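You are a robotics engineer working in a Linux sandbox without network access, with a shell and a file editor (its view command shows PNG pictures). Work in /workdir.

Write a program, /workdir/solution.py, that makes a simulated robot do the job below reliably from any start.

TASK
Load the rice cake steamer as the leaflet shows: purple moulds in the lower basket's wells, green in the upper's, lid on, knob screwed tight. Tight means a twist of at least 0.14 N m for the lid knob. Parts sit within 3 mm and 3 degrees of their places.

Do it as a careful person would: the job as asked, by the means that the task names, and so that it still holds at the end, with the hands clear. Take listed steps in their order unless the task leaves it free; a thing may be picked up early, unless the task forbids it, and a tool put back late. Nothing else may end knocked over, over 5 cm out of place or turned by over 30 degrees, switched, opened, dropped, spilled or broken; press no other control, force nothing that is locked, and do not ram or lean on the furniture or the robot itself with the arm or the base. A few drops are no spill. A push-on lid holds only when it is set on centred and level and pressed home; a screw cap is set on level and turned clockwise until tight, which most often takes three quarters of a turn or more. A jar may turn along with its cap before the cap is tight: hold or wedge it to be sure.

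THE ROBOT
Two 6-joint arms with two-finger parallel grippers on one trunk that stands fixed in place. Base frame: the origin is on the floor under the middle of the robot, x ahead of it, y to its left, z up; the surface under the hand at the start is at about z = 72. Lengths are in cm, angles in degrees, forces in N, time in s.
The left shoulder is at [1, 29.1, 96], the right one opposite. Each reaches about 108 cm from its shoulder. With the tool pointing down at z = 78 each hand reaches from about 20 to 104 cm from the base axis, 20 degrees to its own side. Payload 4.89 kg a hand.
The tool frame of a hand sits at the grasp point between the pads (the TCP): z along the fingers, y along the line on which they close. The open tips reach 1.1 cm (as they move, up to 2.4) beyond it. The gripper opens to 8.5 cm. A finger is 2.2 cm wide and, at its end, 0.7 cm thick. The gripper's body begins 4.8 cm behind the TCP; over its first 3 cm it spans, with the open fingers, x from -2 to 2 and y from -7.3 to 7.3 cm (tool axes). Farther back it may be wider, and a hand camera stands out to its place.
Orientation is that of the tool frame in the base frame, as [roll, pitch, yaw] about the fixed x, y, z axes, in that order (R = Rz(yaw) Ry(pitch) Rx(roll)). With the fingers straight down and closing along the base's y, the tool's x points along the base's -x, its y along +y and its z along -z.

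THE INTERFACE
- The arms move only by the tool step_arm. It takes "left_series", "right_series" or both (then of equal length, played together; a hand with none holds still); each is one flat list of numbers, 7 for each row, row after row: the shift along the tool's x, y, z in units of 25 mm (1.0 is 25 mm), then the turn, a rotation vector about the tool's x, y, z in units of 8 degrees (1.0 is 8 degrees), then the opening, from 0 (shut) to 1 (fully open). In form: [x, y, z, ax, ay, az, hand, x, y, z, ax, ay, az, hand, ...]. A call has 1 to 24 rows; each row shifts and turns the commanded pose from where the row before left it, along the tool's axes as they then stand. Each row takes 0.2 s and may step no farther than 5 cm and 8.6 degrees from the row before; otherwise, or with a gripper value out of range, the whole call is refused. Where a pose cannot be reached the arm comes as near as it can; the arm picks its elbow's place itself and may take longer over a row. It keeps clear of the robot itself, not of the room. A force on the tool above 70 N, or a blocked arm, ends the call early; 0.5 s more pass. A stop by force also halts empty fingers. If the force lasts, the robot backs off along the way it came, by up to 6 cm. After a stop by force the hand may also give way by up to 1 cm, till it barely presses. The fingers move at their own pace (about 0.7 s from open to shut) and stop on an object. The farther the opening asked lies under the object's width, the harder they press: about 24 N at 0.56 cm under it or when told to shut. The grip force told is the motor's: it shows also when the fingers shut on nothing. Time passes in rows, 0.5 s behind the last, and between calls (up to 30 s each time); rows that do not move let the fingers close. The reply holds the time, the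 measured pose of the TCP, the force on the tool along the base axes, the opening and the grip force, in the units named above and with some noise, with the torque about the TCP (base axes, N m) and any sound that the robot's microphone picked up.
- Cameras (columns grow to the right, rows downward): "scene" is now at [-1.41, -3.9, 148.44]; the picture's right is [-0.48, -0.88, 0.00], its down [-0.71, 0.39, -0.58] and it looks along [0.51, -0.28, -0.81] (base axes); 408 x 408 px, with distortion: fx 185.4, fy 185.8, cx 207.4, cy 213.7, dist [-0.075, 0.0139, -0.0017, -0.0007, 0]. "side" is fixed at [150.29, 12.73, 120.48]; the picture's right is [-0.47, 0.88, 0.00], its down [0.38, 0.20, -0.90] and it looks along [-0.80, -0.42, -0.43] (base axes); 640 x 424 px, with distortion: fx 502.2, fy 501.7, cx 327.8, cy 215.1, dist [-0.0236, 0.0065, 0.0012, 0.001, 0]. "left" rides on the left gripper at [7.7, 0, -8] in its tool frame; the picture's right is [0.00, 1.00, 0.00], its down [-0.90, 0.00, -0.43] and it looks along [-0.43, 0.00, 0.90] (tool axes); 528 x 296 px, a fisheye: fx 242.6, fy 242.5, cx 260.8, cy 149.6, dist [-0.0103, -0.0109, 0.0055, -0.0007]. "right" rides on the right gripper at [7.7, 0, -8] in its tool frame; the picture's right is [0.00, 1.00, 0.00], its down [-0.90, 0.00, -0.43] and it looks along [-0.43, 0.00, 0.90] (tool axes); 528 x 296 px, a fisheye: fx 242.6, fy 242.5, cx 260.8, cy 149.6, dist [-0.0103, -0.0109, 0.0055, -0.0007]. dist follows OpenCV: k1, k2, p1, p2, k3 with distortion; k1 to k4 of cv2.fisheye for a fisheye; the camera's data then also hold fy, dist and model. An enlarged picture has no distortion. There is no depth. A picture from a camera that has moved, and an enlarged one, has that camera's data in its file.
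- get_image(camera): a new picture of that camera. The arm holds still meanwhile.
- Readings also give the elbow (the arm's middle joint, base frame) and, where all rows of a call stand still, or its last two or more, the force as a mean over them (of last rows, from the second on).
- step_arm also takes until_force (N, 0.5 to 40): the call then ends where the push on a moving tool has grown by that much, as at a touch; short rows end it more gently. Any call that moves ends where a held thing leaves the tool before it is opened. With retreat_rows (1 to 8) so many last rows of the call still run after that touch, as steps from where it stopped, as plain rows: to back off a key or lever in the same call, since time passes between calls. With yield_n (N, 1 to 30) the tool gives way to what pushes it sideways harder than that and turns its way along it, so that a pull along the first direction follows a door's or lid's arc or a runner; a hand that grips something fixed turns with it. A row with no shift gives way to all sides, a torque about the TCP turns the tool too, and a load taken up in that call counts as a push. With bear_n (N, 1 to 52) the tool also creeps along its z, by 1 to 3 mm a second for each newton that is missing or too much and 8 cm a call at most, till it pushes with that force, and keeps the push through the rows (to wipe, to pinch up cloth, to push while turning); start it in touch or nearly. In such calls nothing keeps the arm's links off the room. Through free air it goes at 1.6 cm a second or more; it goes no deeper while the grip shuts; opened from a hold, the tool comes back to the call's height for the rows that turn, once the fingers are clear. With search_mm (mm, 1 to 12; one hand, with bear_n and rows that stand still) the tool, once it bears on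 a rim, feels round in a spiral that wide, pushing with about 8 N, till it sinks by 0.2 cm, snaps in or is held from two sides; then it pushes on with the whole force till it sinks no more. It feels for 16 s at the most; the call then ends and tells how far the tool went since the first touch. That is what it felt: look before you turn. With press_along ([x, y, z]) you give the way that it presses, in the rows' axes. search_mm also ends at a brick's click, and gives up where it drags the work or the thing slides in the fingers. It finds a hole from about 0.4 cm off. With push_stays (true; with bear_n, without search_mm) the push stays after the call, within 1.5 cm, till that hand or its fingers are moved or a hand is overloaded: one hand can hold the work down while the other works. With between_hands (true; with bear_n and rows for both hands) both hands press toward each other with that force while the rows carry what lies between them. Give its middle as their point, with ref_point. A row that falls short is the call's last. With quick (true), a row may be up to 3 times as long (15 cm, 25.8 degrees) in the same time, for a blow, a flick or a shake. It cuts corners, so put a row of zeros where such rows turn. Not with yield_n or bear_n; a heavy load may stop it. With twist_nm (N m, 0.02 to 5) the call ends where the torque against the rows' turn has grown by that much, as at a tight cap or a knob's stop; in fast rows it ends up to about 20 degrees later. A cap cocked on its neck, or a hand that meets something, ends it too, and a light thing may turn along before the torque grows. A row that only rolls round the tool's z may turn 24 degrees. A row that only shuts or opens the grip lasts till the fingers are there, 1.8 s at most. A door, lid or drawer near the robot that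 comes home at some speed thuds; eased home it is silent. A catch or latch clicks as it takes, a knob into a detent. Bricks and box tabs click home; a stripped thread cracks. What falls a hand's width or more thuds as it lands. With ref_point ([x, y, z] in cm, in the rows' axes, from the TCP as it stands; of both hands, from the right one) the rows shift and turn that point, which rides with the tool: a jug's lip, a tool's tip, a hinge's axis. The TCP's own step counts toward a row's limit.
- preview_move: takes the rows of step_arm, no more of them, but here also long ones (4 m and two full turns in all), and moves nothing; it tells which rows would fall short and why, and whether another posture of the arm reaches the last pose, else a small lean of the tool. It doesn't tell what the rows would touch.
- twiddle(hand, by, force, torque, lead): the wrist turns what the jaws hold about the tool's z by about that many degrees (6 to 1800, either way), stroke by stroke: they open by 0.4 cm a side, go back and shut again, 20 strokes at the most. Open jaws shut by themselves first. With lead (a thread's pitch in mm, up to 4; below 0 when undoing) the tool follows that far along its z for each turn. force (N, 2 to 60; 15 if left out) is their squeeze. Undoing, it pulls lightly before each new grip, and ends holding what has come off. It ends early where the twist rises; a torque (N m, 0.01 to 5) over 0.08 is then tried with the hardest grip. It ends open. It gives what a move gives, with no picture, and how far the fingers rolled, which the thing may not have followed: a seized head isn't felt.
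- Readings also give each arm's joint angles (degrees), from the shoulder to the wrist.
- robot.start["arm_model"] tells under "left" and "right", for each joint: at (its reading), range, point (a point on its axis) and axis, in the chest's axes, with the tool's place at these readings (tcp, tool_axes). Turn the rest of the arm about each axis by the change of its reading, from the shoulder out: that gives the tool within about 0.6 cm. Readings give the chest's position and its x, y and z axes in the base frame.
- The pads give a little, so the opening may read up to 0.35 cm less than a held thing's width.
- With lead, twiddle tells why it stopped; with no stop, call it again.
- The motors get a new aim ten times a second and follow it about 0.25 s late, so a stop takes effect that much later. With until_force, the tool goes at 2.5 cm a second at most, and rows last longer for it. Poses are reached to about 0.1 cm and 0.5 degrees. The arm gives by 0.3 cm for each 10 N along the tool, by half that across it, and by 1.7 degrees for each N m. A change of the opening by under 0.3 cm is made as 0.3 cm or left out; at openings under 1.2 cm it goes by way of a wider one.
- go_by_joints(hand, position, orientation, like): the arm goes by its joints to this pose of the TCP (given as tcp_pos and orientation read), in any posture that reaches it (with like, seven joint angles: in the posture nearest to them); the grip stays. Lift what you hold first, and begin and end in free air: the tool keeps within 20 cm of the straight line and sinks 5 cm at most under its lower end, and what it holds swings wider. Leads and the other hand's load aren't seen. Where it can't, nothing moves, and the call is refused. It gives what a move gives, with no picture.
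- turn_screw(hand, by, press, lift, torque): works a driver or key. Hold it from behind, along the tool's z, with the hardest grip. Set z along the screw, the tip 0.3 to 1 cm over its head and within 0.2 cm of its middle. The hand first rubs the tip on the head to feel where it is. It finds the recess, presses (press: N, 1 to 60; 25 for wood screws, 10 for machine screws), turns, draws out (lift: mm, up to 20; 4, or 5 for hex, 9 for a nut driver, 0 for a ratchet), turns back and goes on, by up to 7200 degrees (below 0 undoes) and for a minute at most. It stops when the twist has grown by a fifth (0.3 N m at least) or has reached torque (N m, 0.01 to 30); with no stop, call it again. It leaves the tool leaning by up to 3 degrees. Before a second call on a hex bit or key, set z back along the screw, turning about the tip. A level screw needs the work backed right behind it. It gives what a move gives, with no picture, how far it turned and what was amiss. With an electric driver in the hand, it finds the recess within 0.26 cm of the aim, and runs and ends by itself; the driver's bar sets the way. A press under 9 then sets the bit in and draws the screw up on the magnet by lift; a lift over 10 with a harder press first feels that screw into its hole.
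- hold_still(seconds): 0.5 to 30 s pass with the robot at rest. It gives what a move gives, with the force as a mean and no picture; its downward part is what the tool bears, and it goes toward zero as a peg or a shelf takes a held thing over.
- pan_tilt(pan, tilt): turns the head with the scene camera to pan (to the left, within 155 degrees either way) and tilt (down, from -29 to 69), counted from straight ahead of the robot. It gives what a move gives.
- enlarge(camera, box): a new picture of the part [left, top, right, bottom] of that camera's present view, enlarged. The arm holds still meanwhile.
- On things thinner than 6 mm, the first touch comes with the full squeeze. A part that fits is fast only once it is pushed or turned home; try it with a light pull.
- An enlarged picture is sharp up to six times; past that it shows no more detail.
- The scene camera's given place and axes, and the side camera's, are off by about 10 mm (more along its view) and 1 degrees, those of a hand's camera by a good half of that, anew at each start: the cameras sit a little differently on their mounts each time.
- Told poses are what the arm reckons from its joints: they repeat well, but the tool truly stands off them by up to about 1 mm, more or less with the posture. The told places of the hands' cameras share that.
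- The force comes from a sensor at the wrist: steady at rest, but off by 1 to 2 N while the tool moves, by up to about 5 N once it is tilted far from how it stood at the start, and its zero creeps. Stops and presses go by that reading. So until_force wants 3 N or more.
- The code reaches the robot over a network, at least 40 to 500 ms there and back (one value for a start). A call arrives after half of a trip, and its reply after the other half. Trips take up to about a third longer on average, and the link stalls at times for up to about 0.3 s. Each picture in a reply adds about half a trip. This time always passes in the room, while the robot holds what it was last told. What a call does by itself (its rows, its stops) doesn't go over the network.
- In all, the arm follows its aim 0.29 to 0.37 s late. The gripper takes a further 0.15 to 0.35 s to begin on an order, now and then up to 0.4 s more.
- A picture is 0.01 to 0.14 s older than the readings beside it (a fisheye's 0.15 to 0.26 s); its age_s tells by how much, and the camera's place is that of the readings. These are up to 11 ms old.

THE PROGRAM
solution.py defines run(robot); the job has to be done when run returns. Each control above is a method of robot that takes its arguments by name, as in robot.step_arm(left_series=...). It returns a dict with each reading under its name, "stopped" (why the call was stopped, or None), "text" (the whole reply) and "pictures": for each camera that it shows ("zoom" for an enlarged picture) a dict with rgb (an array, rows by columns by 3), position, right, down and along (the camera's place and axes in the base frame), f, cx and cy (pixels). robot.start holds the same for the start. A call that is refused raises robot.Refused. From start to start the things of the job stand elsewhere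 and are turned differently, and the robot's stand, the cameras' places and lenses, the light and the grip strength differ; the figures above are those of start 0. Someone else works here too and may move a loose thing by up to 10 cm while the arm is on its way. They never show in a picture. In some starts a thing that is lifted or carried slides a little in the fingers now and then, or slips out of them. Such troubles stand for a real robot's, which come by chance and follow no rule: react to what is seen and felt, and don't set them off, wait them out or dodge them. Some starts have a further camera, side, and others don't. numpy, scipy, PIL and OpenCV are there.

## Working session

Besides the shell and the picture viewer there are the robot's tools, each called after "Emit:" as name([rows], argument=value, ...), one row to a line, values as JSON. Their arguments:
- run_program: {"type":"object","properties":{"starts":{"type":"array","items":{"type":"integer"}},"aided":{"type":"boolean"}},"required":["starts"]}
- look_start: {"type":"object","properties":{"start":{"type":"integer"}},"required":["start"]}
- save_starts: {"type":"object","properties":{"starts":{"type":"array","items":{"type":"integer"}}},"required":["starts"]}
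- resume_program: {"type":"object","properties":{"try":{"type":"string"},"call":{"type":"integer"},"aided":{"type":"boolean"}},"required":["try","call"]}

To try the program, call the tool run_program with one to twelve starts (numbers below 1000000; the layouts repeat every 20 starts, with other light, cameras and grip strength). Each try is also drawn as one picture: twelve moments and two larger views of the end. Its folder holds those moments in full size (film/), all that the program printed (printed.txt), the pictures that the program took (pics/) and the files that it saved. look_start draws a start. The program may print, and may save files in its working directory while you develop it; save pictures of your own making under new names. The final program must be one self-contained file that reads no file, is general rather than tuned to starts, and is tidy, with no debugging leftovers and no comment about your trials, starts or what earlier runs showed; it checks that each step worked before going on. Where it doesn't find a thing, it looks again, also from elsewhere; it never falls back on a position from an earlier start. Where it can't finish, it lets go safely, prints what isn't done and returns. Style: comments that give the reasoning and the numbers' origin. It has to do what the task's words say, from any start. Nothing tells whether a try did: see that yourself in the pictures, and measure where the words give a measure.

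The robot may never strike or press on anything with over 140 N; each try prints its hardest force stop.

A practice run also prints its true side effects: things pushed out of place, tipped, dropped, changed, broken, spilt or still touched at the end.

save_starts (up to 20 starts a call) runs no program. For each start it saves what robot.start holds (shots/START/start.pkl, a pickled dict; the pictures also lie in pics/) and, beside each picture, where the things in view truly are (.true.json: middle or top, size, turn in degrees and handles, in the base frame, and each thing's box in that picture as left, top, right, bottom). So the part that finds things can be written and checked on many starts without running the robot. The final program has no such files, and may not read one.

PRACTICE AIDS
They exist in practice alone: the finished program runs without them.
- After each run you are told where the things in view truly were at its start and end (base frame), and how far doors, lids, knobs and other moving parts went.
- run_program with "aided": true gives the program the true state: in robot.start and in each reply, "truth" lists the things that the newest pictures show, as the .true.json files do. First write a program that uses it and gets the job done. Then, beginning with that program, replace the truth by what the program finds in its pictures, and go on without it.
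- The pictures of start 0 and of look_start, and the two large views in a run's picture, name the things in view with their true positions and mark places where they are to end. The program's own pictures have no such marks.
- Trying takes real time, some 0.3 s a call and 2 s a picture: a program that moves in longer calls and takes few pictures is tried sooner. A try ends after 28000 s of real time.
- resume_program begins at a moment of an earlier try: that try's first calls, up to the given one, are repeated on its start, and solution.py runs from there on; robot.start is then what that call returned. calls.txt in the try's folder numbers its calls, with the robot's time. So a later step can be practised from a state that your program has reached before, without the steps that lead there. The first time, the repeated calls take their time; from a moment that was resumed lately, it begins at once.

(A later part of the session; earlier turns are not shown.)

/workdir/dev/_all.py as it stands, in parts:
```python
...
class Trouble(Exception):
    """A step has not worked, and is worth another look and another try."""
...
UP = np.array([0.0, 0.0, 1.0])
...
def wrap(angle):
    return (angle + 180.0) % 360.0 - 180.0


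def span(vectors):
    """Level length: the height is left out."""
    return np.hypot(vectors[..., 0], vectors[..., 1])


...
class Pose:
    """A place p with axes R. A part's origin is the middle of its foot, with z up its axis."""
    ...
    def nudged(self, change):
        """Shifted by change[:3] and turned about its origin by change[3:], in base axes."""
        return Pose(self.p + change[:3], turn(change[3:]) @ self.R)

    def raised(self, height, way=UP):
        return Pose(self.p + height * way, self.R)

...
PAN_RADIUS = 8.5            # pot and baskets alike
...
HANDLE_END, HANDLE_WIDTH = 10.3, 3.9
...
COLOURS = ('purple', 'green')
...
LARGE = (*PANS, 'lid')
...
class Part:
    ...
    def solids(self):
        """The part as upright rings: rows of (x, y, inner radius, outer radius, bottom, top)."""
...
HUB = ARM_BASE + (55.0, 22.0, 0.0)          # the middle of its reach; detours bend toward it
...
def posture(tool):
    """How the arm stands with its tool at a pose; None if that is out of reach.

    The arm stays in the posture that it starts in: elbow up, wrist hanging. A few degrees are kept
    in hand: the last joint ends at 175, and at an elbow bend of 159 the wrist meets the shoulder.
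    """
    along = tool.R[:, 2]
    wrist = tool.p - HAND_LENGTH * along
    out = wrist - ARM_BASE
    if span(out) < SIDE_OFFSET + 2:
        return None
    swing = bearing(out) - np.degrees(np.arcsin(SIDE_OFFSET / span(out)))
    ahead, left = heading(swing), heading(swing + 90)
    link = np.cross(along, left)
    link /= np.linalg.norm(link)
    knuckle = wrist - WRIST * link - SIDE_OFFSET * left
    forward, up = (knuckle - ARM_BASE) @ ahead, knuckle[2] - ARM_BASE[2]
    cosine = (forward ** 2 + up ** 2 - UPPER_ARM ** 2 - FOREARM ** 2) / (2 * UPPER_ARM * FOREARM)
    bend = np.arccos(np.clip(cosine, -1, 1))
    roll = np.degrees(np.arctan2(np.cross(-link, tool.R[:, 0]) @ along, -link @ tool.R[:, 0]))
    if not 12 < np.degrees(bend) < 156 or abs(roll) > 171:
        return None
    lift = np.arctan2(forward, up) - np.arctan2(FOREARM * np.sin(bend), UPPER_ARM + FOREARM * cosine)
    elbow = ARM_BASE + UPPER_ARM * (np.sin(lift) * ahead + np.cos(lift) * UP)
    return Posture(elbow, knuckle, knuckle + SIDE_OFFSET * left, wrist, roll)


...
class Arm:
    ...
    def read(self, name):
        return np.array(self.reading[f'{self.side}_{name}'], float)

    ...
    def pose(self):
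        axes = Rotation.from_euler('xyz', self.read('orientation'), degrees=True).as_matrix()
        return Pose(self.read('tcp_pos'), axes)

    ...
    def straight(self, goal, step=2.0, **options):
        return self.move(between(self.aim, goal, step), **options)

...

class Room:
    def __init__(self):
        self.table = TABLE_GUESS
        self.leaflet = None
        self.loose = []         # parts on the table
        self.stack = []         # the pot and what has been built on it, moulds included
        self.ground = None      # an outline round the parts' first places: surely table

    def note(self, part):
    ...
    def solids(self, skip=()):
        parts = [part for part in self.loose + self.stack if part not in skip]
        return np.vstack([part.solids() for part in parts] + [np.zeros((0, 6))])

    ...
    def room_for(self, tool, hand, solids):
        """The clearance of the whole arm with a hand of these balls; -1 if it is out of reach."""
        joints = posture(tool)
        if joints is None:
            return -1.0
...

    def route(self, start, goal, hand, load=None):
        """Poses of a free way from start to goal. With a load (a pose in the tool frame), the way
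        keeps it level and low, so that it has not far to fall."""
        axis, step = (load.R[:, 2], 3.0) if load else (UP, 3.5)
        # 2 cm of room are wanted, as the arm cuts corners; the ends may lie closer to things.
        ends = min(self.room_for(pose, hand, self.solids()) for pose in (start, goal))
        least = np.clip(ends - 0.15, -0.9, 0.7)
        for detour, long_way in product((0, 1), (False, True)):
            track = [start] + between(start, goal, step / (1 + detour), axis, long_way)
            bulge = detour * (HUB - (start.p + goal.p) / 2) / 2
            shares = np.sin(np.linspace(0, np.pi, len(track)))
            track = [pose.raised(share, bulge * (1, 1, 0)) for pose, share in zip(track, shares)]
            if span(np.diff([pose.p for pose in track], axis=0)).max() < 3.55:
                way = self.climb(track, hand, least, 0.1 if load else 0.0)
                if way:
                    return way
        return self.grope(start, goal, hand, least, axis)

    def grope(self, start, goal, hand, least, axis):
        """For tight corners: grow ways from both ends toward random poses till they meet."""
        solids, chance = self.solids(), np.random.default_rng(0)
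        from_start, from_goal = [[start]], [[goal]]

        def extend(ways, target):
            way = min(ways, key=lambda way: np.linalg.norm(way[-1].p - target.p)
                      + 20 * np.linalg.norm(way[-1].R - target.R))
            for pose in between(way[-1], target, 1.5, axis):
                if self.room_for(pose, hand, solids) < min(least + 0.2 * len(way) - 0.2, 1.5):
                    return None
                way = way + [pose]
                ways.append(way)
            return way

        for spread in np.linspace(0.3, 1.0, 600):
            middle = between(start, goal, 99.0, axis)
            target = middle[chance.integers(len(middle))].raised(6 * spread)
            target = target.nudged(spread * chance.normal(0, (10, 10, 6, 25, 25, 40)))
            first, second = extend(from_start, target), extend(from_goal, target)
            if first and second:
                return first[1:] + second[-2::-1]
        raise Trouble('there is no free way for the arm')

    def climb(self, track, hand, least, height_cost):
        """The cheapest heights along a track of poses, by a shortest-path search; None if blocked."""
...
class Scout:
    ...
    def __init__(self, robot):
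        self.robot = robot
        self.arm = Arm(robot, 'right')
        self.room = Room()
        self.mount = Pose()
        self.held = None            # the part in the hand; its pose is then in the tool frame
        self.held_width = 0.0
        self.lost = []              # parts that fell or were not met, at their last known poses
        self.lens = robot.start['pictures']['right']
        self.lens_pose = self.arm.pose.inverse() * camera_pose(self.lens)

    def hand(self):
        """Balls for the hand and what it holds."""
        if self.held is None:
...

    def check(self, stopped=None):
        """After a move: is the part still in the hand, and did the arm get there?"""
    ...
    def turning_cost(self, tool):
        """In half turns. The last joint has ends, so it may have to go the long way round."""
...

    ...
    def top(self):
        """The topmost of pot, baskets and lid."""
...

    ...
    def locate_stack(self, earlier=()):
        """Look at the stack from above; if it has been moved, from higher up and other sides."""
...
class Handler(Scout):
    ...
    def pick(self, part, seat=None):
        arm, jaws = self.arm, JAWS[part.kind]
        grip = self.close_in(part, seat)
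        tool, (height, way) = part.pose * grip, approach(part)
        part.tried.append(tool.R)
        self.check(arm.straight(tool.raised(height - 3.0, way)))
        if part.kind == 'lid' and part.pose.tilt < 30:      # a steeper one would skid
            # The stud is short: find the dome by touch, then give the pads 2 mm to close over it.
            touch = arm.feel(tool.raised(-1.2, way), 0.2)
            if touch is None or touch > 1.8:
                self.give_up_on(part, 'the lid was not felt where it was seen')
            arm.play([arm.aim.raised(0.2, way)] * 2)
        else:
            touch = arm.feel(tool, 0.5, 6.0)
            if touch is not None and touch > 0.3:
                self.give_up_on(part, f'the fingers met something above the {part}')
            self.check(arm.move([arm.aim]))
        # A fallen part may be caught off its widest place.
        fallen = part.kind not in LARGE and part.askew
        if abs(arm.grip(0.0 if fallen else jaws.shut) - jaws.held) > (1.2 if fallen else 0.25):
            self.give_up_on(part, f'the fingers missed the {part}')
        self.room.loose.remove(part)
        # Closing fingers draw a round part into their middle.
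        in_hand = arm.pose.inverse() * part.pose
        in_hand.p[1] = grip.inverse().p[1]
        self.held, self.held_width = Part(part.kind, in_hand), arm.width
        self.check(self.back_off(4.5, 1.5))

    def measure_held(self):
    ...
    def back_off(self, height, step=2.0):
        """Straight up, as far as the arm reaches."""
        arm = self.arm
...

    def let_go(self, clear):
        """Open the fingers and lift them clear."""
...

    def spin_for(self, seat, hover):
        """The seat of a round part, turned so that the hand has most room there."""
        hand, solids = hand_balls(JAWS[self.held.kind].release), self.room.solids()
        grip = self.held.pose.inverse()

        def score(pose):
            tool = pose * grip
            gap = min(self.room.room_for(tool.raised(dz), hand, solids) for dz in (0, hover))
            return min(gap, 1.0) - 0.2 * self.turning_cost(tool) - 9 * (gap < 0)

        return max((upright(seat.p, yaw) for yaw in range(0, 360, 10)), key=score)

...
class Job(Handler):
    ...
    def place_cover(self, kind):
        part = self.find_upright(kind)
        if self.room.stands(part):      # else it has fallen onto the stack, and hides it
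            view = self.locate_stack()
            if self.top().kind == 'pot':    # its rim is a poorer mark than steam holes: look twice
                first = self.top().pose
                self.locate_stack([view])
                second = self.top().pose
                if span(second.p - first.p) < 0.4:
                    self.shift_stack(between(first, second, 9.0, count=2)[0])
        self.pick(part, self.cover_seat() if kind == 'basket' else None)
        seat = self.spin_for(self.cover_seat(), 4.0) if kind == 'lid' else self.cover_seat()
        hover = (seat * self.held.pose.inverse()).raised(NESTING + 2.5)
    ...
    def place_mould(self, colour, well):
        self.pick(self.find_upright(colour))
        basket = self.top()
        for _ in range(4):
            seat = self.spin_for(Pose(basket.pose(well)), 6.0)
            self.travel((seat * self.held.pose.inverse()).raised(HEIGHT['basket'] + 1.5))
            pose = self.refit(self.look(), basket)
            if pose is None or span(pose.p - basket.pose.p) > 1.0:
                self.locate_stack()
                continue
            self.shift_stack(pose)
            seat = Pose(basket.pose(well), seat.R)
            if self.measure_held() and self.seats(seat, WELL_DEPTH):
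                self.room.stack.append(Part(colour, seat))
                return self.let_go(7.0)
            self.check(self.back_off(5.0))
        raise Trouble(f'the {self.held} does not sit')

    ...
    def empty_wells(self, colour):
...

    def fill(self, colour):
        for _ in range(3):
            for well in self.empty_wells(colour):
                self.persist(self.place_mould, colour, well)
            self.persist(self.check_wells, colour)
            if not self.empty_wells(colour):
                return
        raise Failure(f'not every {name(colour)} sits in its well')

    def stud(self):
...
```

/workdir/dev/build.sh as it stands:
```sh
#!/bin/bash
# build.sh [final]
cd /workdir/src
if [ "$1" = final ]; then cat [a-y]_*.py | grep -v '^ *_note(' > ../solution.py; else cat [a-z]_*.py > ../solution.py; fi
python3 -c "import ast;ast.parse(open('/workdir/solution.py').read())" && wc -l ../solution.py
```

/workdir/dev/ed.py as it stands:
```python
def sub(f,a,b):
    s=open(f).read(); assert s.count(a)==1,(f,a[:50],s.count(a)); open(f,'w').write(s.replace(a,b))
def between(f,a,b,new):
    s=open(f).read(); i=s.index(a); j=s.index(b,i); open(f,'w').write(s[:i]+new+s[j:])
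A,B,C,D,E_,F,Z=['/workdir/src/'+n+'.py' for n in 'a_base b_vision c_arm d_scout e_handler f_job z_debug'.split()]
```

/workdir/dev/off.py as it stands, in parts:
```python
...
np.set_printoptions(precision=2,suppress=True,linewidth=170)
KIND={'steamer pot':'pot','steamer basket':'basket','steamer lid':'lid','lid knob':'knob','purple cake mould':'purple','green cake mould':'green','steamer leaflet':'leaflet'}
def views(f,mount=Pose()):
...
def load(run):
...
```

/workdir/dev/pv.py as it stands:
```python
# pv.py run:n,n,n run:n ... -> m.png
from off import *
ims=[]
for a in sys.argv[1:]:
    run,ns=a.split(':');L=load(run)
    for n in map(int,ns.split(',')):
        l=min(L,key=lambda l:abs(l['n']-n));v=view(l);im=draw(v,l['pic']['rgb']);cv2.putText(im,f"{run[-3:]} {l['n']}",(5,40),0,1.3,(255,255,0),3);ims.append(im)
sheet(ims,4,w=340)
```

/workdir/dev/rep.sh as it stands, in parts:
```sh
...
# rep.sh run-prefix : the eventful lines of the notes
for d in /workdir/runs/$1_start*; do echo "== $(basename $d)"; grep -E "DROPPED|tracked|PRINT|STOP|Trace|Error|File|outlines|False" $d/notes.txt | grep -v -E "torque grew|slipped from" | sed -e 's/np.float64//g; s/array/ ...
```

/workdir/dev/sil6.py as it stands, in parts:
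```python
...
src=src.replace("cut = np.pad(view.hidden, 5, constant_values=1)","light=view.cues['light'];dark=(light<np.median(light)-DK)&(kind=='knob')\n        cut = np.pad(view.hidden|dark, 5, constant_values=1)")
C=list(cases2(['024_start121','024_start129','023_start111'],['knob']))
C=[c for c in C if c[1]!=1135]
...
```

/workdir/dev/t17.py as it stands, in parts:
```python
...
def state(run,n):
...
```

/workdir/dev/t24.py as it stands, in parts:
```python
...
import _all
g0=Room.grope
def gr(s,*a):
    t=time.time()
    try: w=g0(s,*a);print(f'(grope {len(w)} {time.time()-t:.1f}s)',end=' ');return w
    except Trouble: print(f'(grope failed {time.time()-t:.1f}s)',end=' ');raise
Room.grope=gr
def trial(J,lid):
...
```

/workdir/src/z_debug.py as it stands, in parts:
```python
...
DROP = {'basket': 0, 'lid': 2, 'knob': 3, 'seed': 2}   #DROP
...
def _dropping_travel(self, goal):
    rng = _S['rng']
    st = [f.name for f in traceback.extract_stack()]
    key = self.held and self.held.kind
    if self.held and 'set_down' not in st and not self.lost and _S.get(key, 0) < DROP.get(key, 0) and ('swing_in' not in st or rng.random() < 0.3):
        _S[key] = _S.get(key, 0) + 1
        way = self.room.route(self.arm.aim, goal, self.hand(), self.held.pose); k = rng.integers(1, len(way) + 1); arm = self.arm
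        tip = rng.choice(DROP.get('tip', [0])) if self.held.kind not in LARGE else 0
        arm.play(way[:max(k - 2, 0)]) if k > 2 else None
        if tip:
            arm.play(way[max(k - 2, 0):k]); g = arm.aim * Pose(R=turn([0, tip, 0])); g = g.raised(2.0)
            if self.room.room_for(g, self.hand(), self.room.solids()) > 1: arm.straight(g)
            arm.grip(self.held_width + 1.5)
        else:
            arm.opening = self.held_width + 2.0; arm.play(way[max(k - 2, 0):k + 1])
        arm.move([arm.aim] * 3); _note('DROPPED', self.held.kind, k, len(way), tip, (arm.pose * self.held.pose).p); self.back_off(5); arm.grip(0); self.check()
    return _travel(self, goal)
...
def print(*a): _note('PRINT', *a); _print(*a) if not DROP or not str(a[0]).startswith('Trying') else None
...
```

View /workdir/m.png

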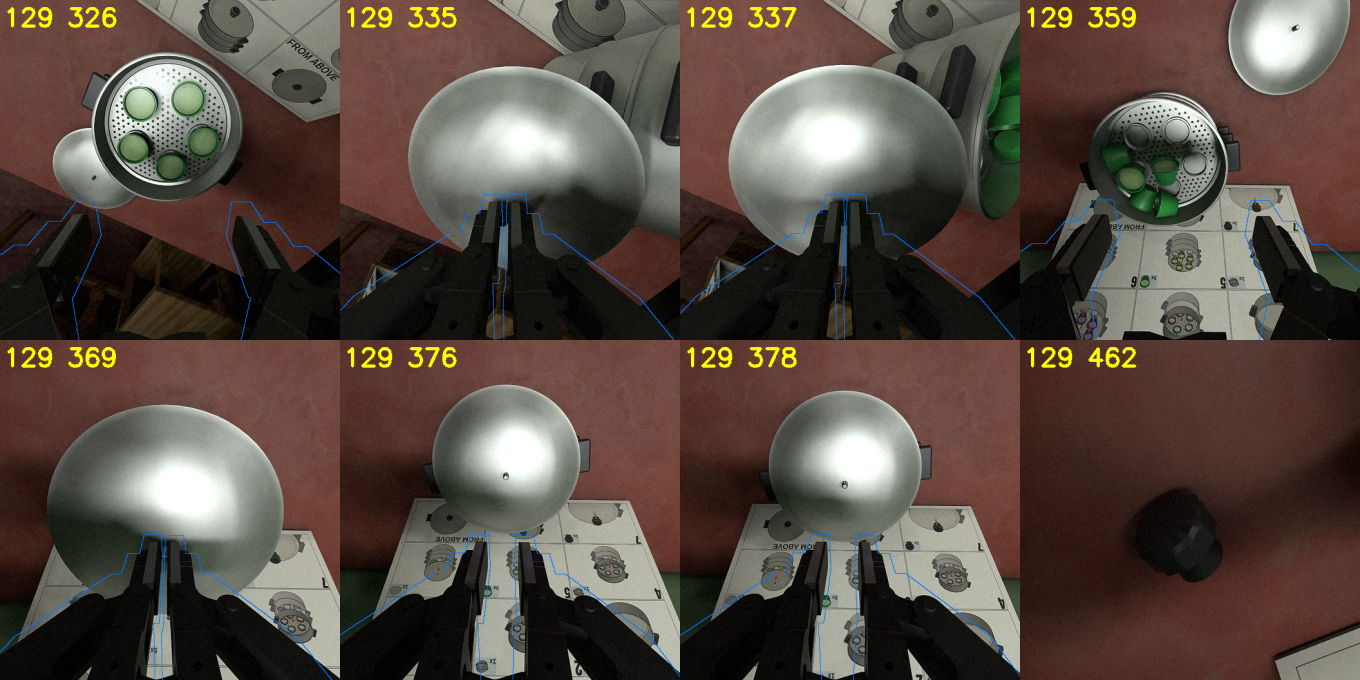

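```bash
cd /workdir/dev && cat > t26.py <<'EOF'
from t17 import *
L=load('024_start129');J=state('024_start129',328)
l=[l for l in L if l['n']==335][0];l0=[l for l in L if l['n']==328][0]
print([(p.kind,p.pose.p) for p in J.room.stack if p.kind in LARGE],[(p.kind,p.pose.p) for p in J.room.loose])
J.room.loose=[p for p in J.room.loose if p.kind!='lid']
J.held=Part('lid',Pose(*l['held'][1:]));J.held_width=0.56
goal=Pose(l['p'],l['R']);start=Pose((78.6,-11.94,72.09+5.26+4.5),l0['R'])
print(goal.p,goal.yaw,start.yaw)
for p in J.room.route(start,goal,J.hand(),J.held.pose): print((p*J.held.pose).p,round(p.yaw),round(span(p.p-J.top().pose.p),1),round(J.room.room_for(p,J.hand(),J.room.solids()),2))
for l in L:
    if 326<=l['n']<=337: print(l['n'],[(t['name'][8:],t['centre'],t['tilt']) for t in l['truth'] if t['name'] in ('steamer pot','steamer basket','steamer lid')])
EOF
python3 t26.py
```

```text
[('pot', array([ 72.14, -27.74,  72.09])), ('basket', array([ 72.09, -27.65,  76.79])), ('basket', array([ 72.14, -27.7 ,  80.89]))] [('knob', array([ 31.04, -33.95,  72.09])), ('lid', array([ 78.64, -11.93,  72.09]))]
[ 72.29 -27.72  93.77] -60.399999999999984 -60.20000000000001
[ 78.56 -11.86  79.39] -60 17.0 -0.15
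[ 78.56 -11.86  82.19] -60 17.0 -0.14
[ 77.65 -14.12  84.99] -60 14.6 -0.12
[ 76.75 -16.38  87.79] -60 12.2 1.81
[ 75.85 -18.65  89.19] -60 9.7 3.2
[ 74.95 -20.91  89.19] -60 7.3 3.19
[ 74.04 -23.17  89.19] -60 4.9 3.18
[ 73.14 -25.43  89.19] -60 2.5 3.18
[ 72.24 -27.69  88.51] -60 0.2 2.45
326 [('pot', [72.0, -27.7, 74.7], 0), ('basket', [72.0, -27.6, 79.1], 0), ('basket', [72.1, -27.6, 83.2], 0), ('lid', [78.6, -11.9, 73.9], 0)]
328 [('pot', [72.0, -27.7, 74.7], 0), ('basket', [72.0, -27.6, 79.1], 0), ('basket', [72.1, -27.6, 83.2], 0), ('lid', [78.6, -11.9, 73.9], 0)]
335 [('pot', [65.6, -34.3, 79.5], 44), ('basket', [63.2, -36.3, 82.6], 44), ('basket', [61.0, -38.3, 85.5], 44), ('lid', [72.0, -27.9, 90.3], 14)]
337 [('pot', [66.3, -34.2, 79.2], 39), ('basket', [64.3, -36.2, 82.5], 39), ('basket', [62.4, -38.1, 85.6], 39), ('lid', [72.1, -27.8, 92.9], 6)]
```

```bash
cd /workdir && cat > solution.py <<'EOF'
def run(robot):
    print(robot.start['text'][:900])
    r=robot.preview_move(right_series=[0,0,-1,0,0,0,0]*2);print(r['text'][:600])
EOF
```

```text
(no output)
```

Emit:
resume_program(try="024_start129", call=474)

```text
start 129: the program ran to its end; ended at 821 s after 1 calls; force stops 0; side effects: rs knob is still touched; picture: runs/025_start129/film.png
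truly, at the start (base frame, cm): steamer pot middle [72.0, -27.7, 74.7], turned -180.0 degrees; steamer basket middle [98.1, -30.5, 74.4], turned 140.0 degrees; purple cake mould middle [88.7, -12.9, 73.4], turned 74.0 degrees; purple cake mould middle [72.5, -11.2, 73.4], turned 82.0 degrees; purple cake mould middle [55.0, -12.9, 73.4], turned 16.0 degrees; purple cake mould middle [78.8, -10.0, 73.4], turned 94.0 degrees; purple cake mould middle [62.3, -14.2, 73.4], turned 174.0 degrees; steamer basket middle [48.5, -30.9, 74.4], turned -142.0 degrees; green cake mould middle [35.0, -9.9, 73.4], turned -18.0 degrees; green cake mould middle [42.2, -12.9, 73.4], turned 45.0 degrees; green cake mould middle [65.6, -7.3, 73.4], turned 29.0 degrees; green cake mould middle [28.3, -8.3, 73.4], turned -25.0 degrees; green cake mould middle [57.2, -6.3, 73.4], turned 168.0 degrees; steamer lid middle [107.6, -13.3, 73.9], turned -176.0 degrees; lid knob middle [31.0, -34.0, 73.4], turned -133.0 degrees; steamer leaflet middle [72.0, -48.8, 85.3], turned -180.0 degrees
truly, at the end (base frame, cm): steamer pot middle [69.0, -31.8, 74.7], turned -171.0 degrees; steamer basket middle [68.9, -31.9, 79.1], turned -171.0 degrees; purple cake mould middle [69.6, -36.4, 78.5], turned 66.0 degrees; purple cake mould middle [71.0, -27.7, 78.5], turned 174.0 degrees; purple cake mould middle [64.8, -34.0, 78.5], turned -91.0 degrees; purple cake mould middle [73.5, -32.6, 78.5], turned 139.0 degrees; purple cake mould middle [65.7, -28.6, 78.5], turned 71.0 degrees; steamer basket middle [68.9, -31.9, 83.2], turned -171.0 degrees; green cake mould middle [63.1, -31.1, 82.8], turned -87.0 degrees; green cake mould middle [69.4, -33.3, 82.8], turned 8.0 degrees; green cake mould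 middle [66.2, -37.1, 82.8], turned 132.0 degrees; green cake mould middle [64.8, -34.0, 82.6], turned 69.0 degrees; green cake mould middle [69.4, -38.3, 83.5], turned 119.0 degrees; steamer lid middle [68.9, -31.9, 86.9], turned 140.0 degrees; lid knob middle [52.3, -30.9, 82.1], turned -21.0 degrees; steamer leaflet middle [71.8, -50.3, 85.3], turned -180.0 degrees
t: 820.8
left_tcp_pos: [44.98, 31.88, 107.97]
left_orientation: [180.0, 0.0, -180.0]
left_force: [0.8, 0.2, 0.4]
left_torque: [-0.04, 0.13, 0.01]
left_gripper_width: 8.52
left_grasp_force: 0.1
left_joint angles: [-4.9, -14.9, 0.0, 112.0, 97.2, 90.0, -4.9]
left_elbow: [-4.82, 40.4, 137.11]
right_tcp_pos: [51.54, -29.13, 82.89]
right_orientation: [128.9, -50.9, -11.1]
right_force: [-0.3, 0.6, -4.1]
right_torque: [-0.48, -0.19, -0.06]
right_gripper_width: 2.92
right_grasp_force: 38.9
right_joint angles: [26.4, 34.6, 0.0, 123.3, 145.4, 156.1, -108.6]
right_elbow: [27.29, -30.61, 131.01]
right hand out of reach, approached as far as the arm can: row 6 (row 6: the arm would meet the robot's body; short by 1.0 cm and 3.0 degrees)
right joints allow a turn about the tool's z of: [280.0, -60.0]
chest position: [0.02, 0.0, 96.01]
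chest axes: [[1.0, 0.0001, -0.0001], [-0.0001, 1.0, 0.0], [0.0001, 0
every row is in reach
```

```bash
cd /workdir/dev && grep -E "^\[(40[0-9]|41[0-9]|42[0-9]|43[0-9]) " ../runs/024_start120/notes.txt | grep -v -E "refine|outlines" | sed -e 's/np.float64//g; s/array//g; s/  */ /g' | cut -c1-160 | head -30; python3 pv.py 024_start120:369,419,425,428,430,432,434,436
```

```text
[409 t772] tracked purple [ 89.39 -33.43 73.69] -> [(([ 89.86, -33.4 , 73.48]), 'err [ 0.06 -0.1 0.08] tilt 0.0/0')] 12
[416 t785] picked purple [ 89.89 -33.44 72.08] err [ 0.09 -0.14 0.08] tilt 0.0/0 [-0. 0. 3.93] 0.1 3.81
[418 t790] refit basket err [ 0.1 -0.1 0.03] tilt 0.0/0 yaw -0.1
[419 t790] held purple True [ 0.34 -0.02 3.68] 0.1 err [-0.44 -0.06 0.31] tilt 0.2/0
[422 t798] lowered 0.98 [-0.01 0.02 0.98] [-0.1 0.7 0.3]
[425 t802] refit basket None
[427 t804] refit basket None
[429 t809] refit basket None
[432 t819] refit basket None
[434 t824] refit basket None
[436 t829] refit basket None
[436 t829] PRINT Trying again: the pot was not found again.
```

View /workdir/m.png

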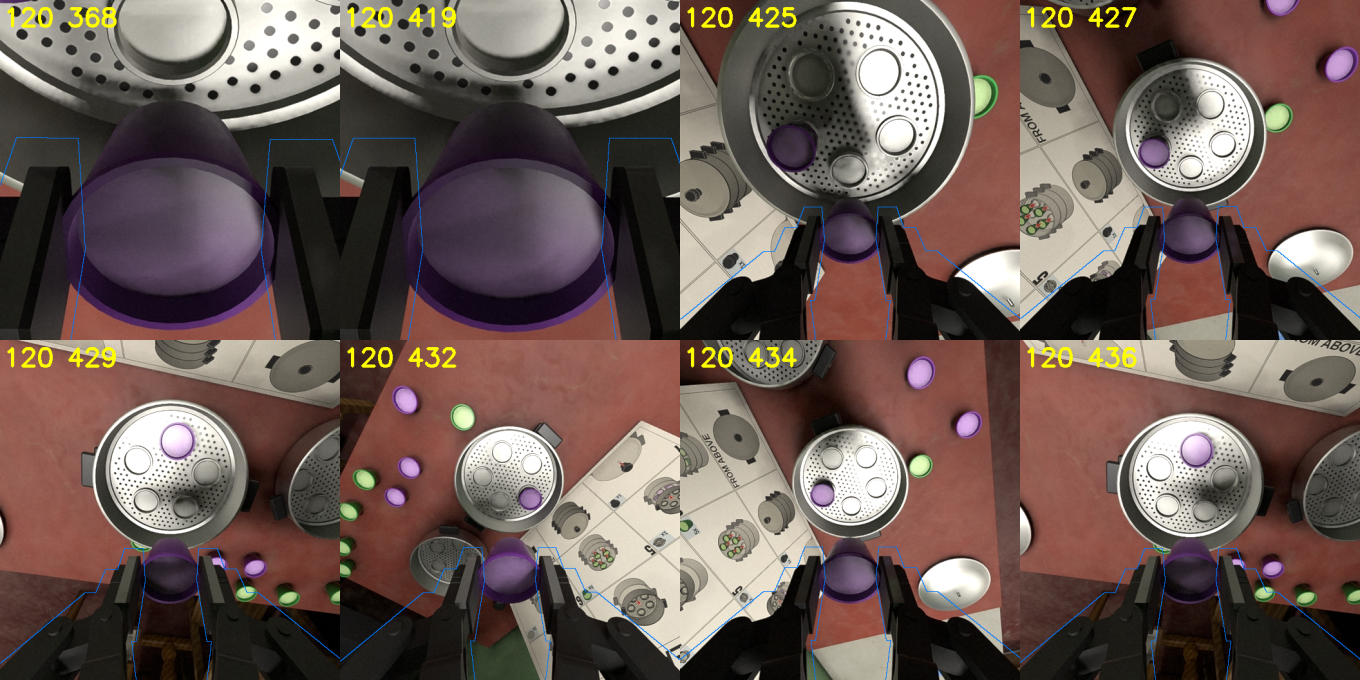

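```bash
cd /workdir/dev && cat > e12.py <<'EOF'
from ed import *
sub(C,"""    in hand: the last joint ends at 175, and at an elbow bend of 159 the wrist meets the shoulder.
""","""    in hand: the last joint ends at 175, at an elbow bend of 159 the wrist meets the shoulder, and
    65 degrees out of the arm's plane the hand meets the wrist.
""")
sub(C,"abs(roll) > 171:","abs(roll) > 171 or abs(along @ left) > 0.86:")
between(C,"    def route(self","    def grope(",'''    def route(self, start, goal, hand, load=None):
        """Poses of a free way from start to goal. With a load (a pose in the tool frame), the way
        keeps it level and low, so that it has not far to fall."""
        solids, step = self.solids(), 3.0 if load else 3.5
        axis = load.R[:, 2] if load and (start * load).tilt < 10 else UP
        ends = [(end.p, self.room_for(end, hand, solids) - 0.15) for end in (start, goal)]

        def spare(pose):
            """The clearance, or None if it is too small. Only near the ends may it be under 0.7."""
            gap = self.room_for(pose, hand, solids)
            least = min(0.7, *(there + 0.1 * np.linalg.norm(pose.p - end) for end, there in ends))
            return gap if gap > max(least, -0.9) else None

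        for detour, long_way in product((0, 1), (False, True)):
            track = [start] + between(start, goal, step / (1 + detour), axis, long_way)
            bulge = detour * (HUB - (start.p + goal.p) / 2) / 2
            shares = np.sin(np.linspace(0, np.pi, len(track)))
            track = [pose.raised(share, bulge * (1, 1, 0)) for pose, share in zip(track, shares)]
            if span(np.diff([pose.p for pose in track], axis=0)).max() < 3.55:
                way = climb(track, spare, 0.1 if load else 0.0)
                if way:
                    return way
        return grope(start, goal, spare, axis)

''')
s=open(C).read();s=s[:s.index("    def grope(")].rstrip()+"\n"
new='''def climb(track, spare, height_cost):
    """The cheapest heights along a track of poses, by a shortest-path search; None if blocked."""
    start, goal = track[0], track[-1]
    heights = np.arange(min(start.p[2], goal.p[2]), max(start.p[2], goal.p[2]) + 20, 1.4)

    def pose_at(i, k):
        return track[i].raised(heights[k] - track[i].p[2])

    first = (0, np.abs(heights - start.p[2]).argmin())
    last = (len(track) - 1, np.abs(heights - goal.p[2]).argmin())
    queue, before = [(0.0, first, first, True)], {}
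    while queue:
        cost, node, parent, checked = heapq.heappop(queue)
        if node in before:
            continue
        if not checked:
            a, b = pose_at(*parent), goal if node == last else pose_at(*node)
            gaps = [spare(Pose((a.p + b.p) / 2, b.R)), spare(b)]
            if None not in gaps:        # 2 cm of room are wanted, as the arm cuts corners
                heapq.heappush(queue, (cost + 3 * max(2.0 - min(gaps), 0), node, parent, True))
            continue
        before[node] = parent
        if node == last:
            way = [goal]
            while (node := before[node]) != first:
                way.insert(0, pose_at(*node))
            return way
        for di, dk in product((0, 1), range(-2, 3)):
            i, k = node[0] + di, node[1] + dk
            if i < len(track) and 0 <= k < len(heights) and (i, k) not in before:
                step_cost = 1 + 0.03 * dk ** 2 + height_cost * k
                heapq.heappush(queue, (cost + step_cost, (i, k), node, False))
    return None


def grope(start, goal, spare, axis):
    """For tight corners: grow ways from both ends toward random poses till two of them meet."""
    chance, line = np.random.default_rng(0), between(start, goal, 5.0, axis)
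    from_start, from_goal = [[start]], [[goal]]

    def extend(ways, target):
        way = min(ways, key=lambda way: np.linalg.norm(way[-1].p - target.p)
                  + 20 * np.linalg.norm(way[-1].R - target.R))
        for pose in between(way[-1], target, 1.0, axis):
            if spare(pose) is None:
                return None
            way = way + [pose]
            ways.append(way)
        return way

    for spread in np.linspace(0.3, 1.0, 600):
        target = line[chance.integers(len(line))].raised(10 * spread)
        target = target.nudged(spread * chance.normal(0, (10, 10, 6, 25, 25, 40)))
        first, second = extend(from_start, target), extend(from_goal, target)
        if first and second:
            return first[1:] + second[-2::-1]
    raise Trouble('there is no free way for the arm')


class Room:'''
s=s.replace("class Room:",new);open(C,'w').write(s)
sub(E_,"""        self.check(self.back_off(4.5, 1.5))
""","""        # A large part that has fallen against the stack would lift it by a handle.
        away = (part.middle - self.top().pose.p) * (1, 1, 0)
        if part.kind in LARGE and PAN_RADIUS < span(away) < PAN_RADIUS + HANDLE_END + 1:
            aside = arm.aim.raised(0.7).raised(2.5, away / span(away))
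            if posture(aside):
                self.check(arm.straight(aside, 1.0))
        self.check(self.back_off(4.5, 1.5))
""")
sub(E_,'''    def spin_for(self, seat, hover):
        """The seat of a round part, turned so that the hand has most room there."""''','''    def spin_for(self, seat, hover, failed=()):
        """The seat of a round part, turned for the hand's room and unlike the seats that failed."""''')
sub(E_,"""            return min(gap, 1.0) - 0.2 * self.turning_cost(tool) - 9 * (gap < 0)
""","""            again = sum(abs(wrap(pose.yaw - other.yaw)) < 45 for other in failed)
            return min(gap, 1.0) - 0.2 * self.turning_cost(tool) - 9 * (gap < 0) - 0.5 * again
""")
sub(F,"""        basket = self.top()
        for _ in range(4):
            seat = self.spin_for(Pose(basket.pose(well)), 6.0)
""","""        basket, failed = self.top(), []
        for _ in range(4):
            seat = self.spin_for(Pose(basket.pose(well)), 6.0, failed)
""")
sub(F,"""                return self.let_go(7.0)
""","""                return self.let_go(7.0)
            failed.append(seat)
""")
sub(F,"""            view = self.locate_stack()
            if self.top().kind == 'pot':""","""            if part.tried and self.room.stack[-1].kind in COLOURS:      # it may have hit a mould
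                self.fill(self.room.stack[-1].kind)
            view = self.locate_stack()
            if self.top().kind == 'pot':""")
EOF
python3 e12.py && grep -n "tried" ../src/*.py | cut -c1-140
```

```text
../src/a_base.py:201:        self.tried = []             # the hand's axes in the grips tried on it so far
../src/b_vision.py:129:    """Pixels of the sharpest step within `reach` of an edge, and how many places were tried."""
../src/b_vision.py:169:    tried = max(sum(entry[3] for entry in found), 36)
../src/b_vision.py:170:    return pose, np.sum(np.abs(misfit(pose)) < 2 * noise) / tried
../src/d_scout.py:347:            room.loose[-1].tried = lost.tried
../src/e_handler.py:75:            score -= sum(1 for axes in part.tried if axes[:, 0] @ tool.R[:, 0] > 0.8)
../src/e_handler.py:114:        part.tried.append(tool.R)
../src/f_job.py:59:            if part.tried and self.room.stack[-1].kind in COLOURS:      # it may have hit a mould
```

```bash
cd /workdir/dev && cat > e13.py <<'EOF'
from ed import *
sub(F,"""            if part.tried and self.room.stack[-1].kind in COLOURS:      # it may have hit a mould
                self.fill(self.room.stack[-1].kind)
""","""            if self.dropped and self.room.stack[-1].kind in COLOURS:    # it may have hit a mould
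                self.fill(self.room.stack[-1].kind)
""")
sub(F,"""            if not self.empty_wells(colour):
                return
""","""            if not self.empty_wells(colour):
                self.dropped = False
                return
""")
sub(D,"""        self.lens = robot""","""        self.dropped = False        # has anything fallen since the wells were last checked?
        self.lens = robot""")
sub(D,"""                self.held = None
                raise Trouble(f'the {fallen} slipped""","""                self.held, self.dropped = None, True
                raise Trouble(f'the {fallen} slipped""")
EOF
python3 e13.py && python3 t26.py | sed -n 3,20p | head -16; sed -i 's/^g0=Room.grope/g0=_all.grope/; s/^def gr(s,\*a)/def gr(*a)/; s/w=g0(s,\*a)/w=g0(*a)/; s/^Room.grope=gr/_all.grope=gr/' t24.py; python3 t24.py
```

```text
[ 78.1  -11.62  77.43] -60 17.1 -0.14
[ 77.64 -11.38  78.28] -60 17.2 -0.1
[ 77.92 -11.36  79.23] -61 17.2 -0.02
[ 78.19 -11.34  80.19] -63 17.2 0.07
[ 78.47 -11.32  81.14] -64 17.3 0.18
[ 78.75 -11.3   82.1 ] -66 17.3 0.29
[ 79.03 -11.28  83.06] -67 17.3 0.4
[ 79.3  -11.26  84.02] -69 17.4 0.53
[ 79.58 -11.25  84.98] -71 17.4 0.65
[ 79.86 -11.23  85.94] -72 17.5 0.81
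[ 80.13 -11.21  86.9 ] -74 17.6 1.25
[ 80.41 -11.2   87.87] -75 17.6 1.93
[ 79.53 -11.65  88.  ] -74 16.9 1.48
[ 78.65 -12.1   88.13] -73 16.1 1.11
[ 77.77 -12.55  88.26] -72 15.4 1.1
[ 76.89 -13.    88.39] -71 14.7 1.21
to 36 rise 4.5 carry 12 top 93 tilt 58 1.6
to 30 rise 4.5 carry 15 top 94 tilt 74 3.0
66 30: to 16 rise 4.5 carry 32 top 97 tilt 77 1.7
66 50: to 30 rise 4.5 carry 12 top 91 tilt 60 2.7
66 70: to 31 (grope 24 0.0s) rise 4.5 carry 24 top 89 tilt 58 2.8
66 90: to 8 rise 4.5 carry 12 top 92 tilt 59 0.8
66 110: to 7 rise 4.5 carry 12 top 93 tilt 59 0.7
66 130: to 6 rise 4.5 carry 12 top 93 tilt 59 0.6
66 150: to 7 rise 4.5 carry 12 top 91 tilt 59 0.7
66 170: to 8 rise 4.5 carry 11 top 91 tilt 59 0.8
66 190: to 9 rise 4.5 carry 10 top 90 tilt 59 0.8
66 210: to 10 rise 4.5 carry 11 top 90 tilt 59 0.9
74 30: no grip
74 50: to 30 rise 4.5 carry 14 top 91 tilt 68 2.8
74 70: to 31 (grope 22 0.0s) rise 4.5 carry 22 top 89 tilt 66 2.9
74 90: to 9 rise 4.5 carry 13 top 93 tilt 67 0.9
74 110: to 7 rise 4.5 carry 13 top 93 tilt 67 0.7
74 130: to 7 rise 4.5 carry 13 top 93 tilt 67 0.6
74 150: to 7 rise 4.5 carry 13 top 91 tilt 67 0.6
74 170: to 8 rise 4.5 carry 12 top 91 tilt 67 0.8
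74 190: to 13 rise 4.5 carry 11 top 90 tilt 67 1.3
74 210: to 10 rise 4.5 carry 12 top 91 tilt 67 0.9
```

```bash
cd /workdir/dev && python3 - <<'EOF'
from ed import *
sub(Z,"k = rng.integers(1, len(way) + 1); arm = self.arm","k = rng.integers(max(len(way) - DROP.get('late', 99), 1), len(way) + 1); arm = self.arm")
import re
s=open(Z).read();s=re.sub(r"DROP = .*#DROP","DROP = {'basket': 0, 'lid': 1, 'knob': 3, 'seed': 3, 'late': 6}   #DROP",s);open(Z,'w').write(s)
EOF
./build.sh
```

```text
2001 ../solution.py
```

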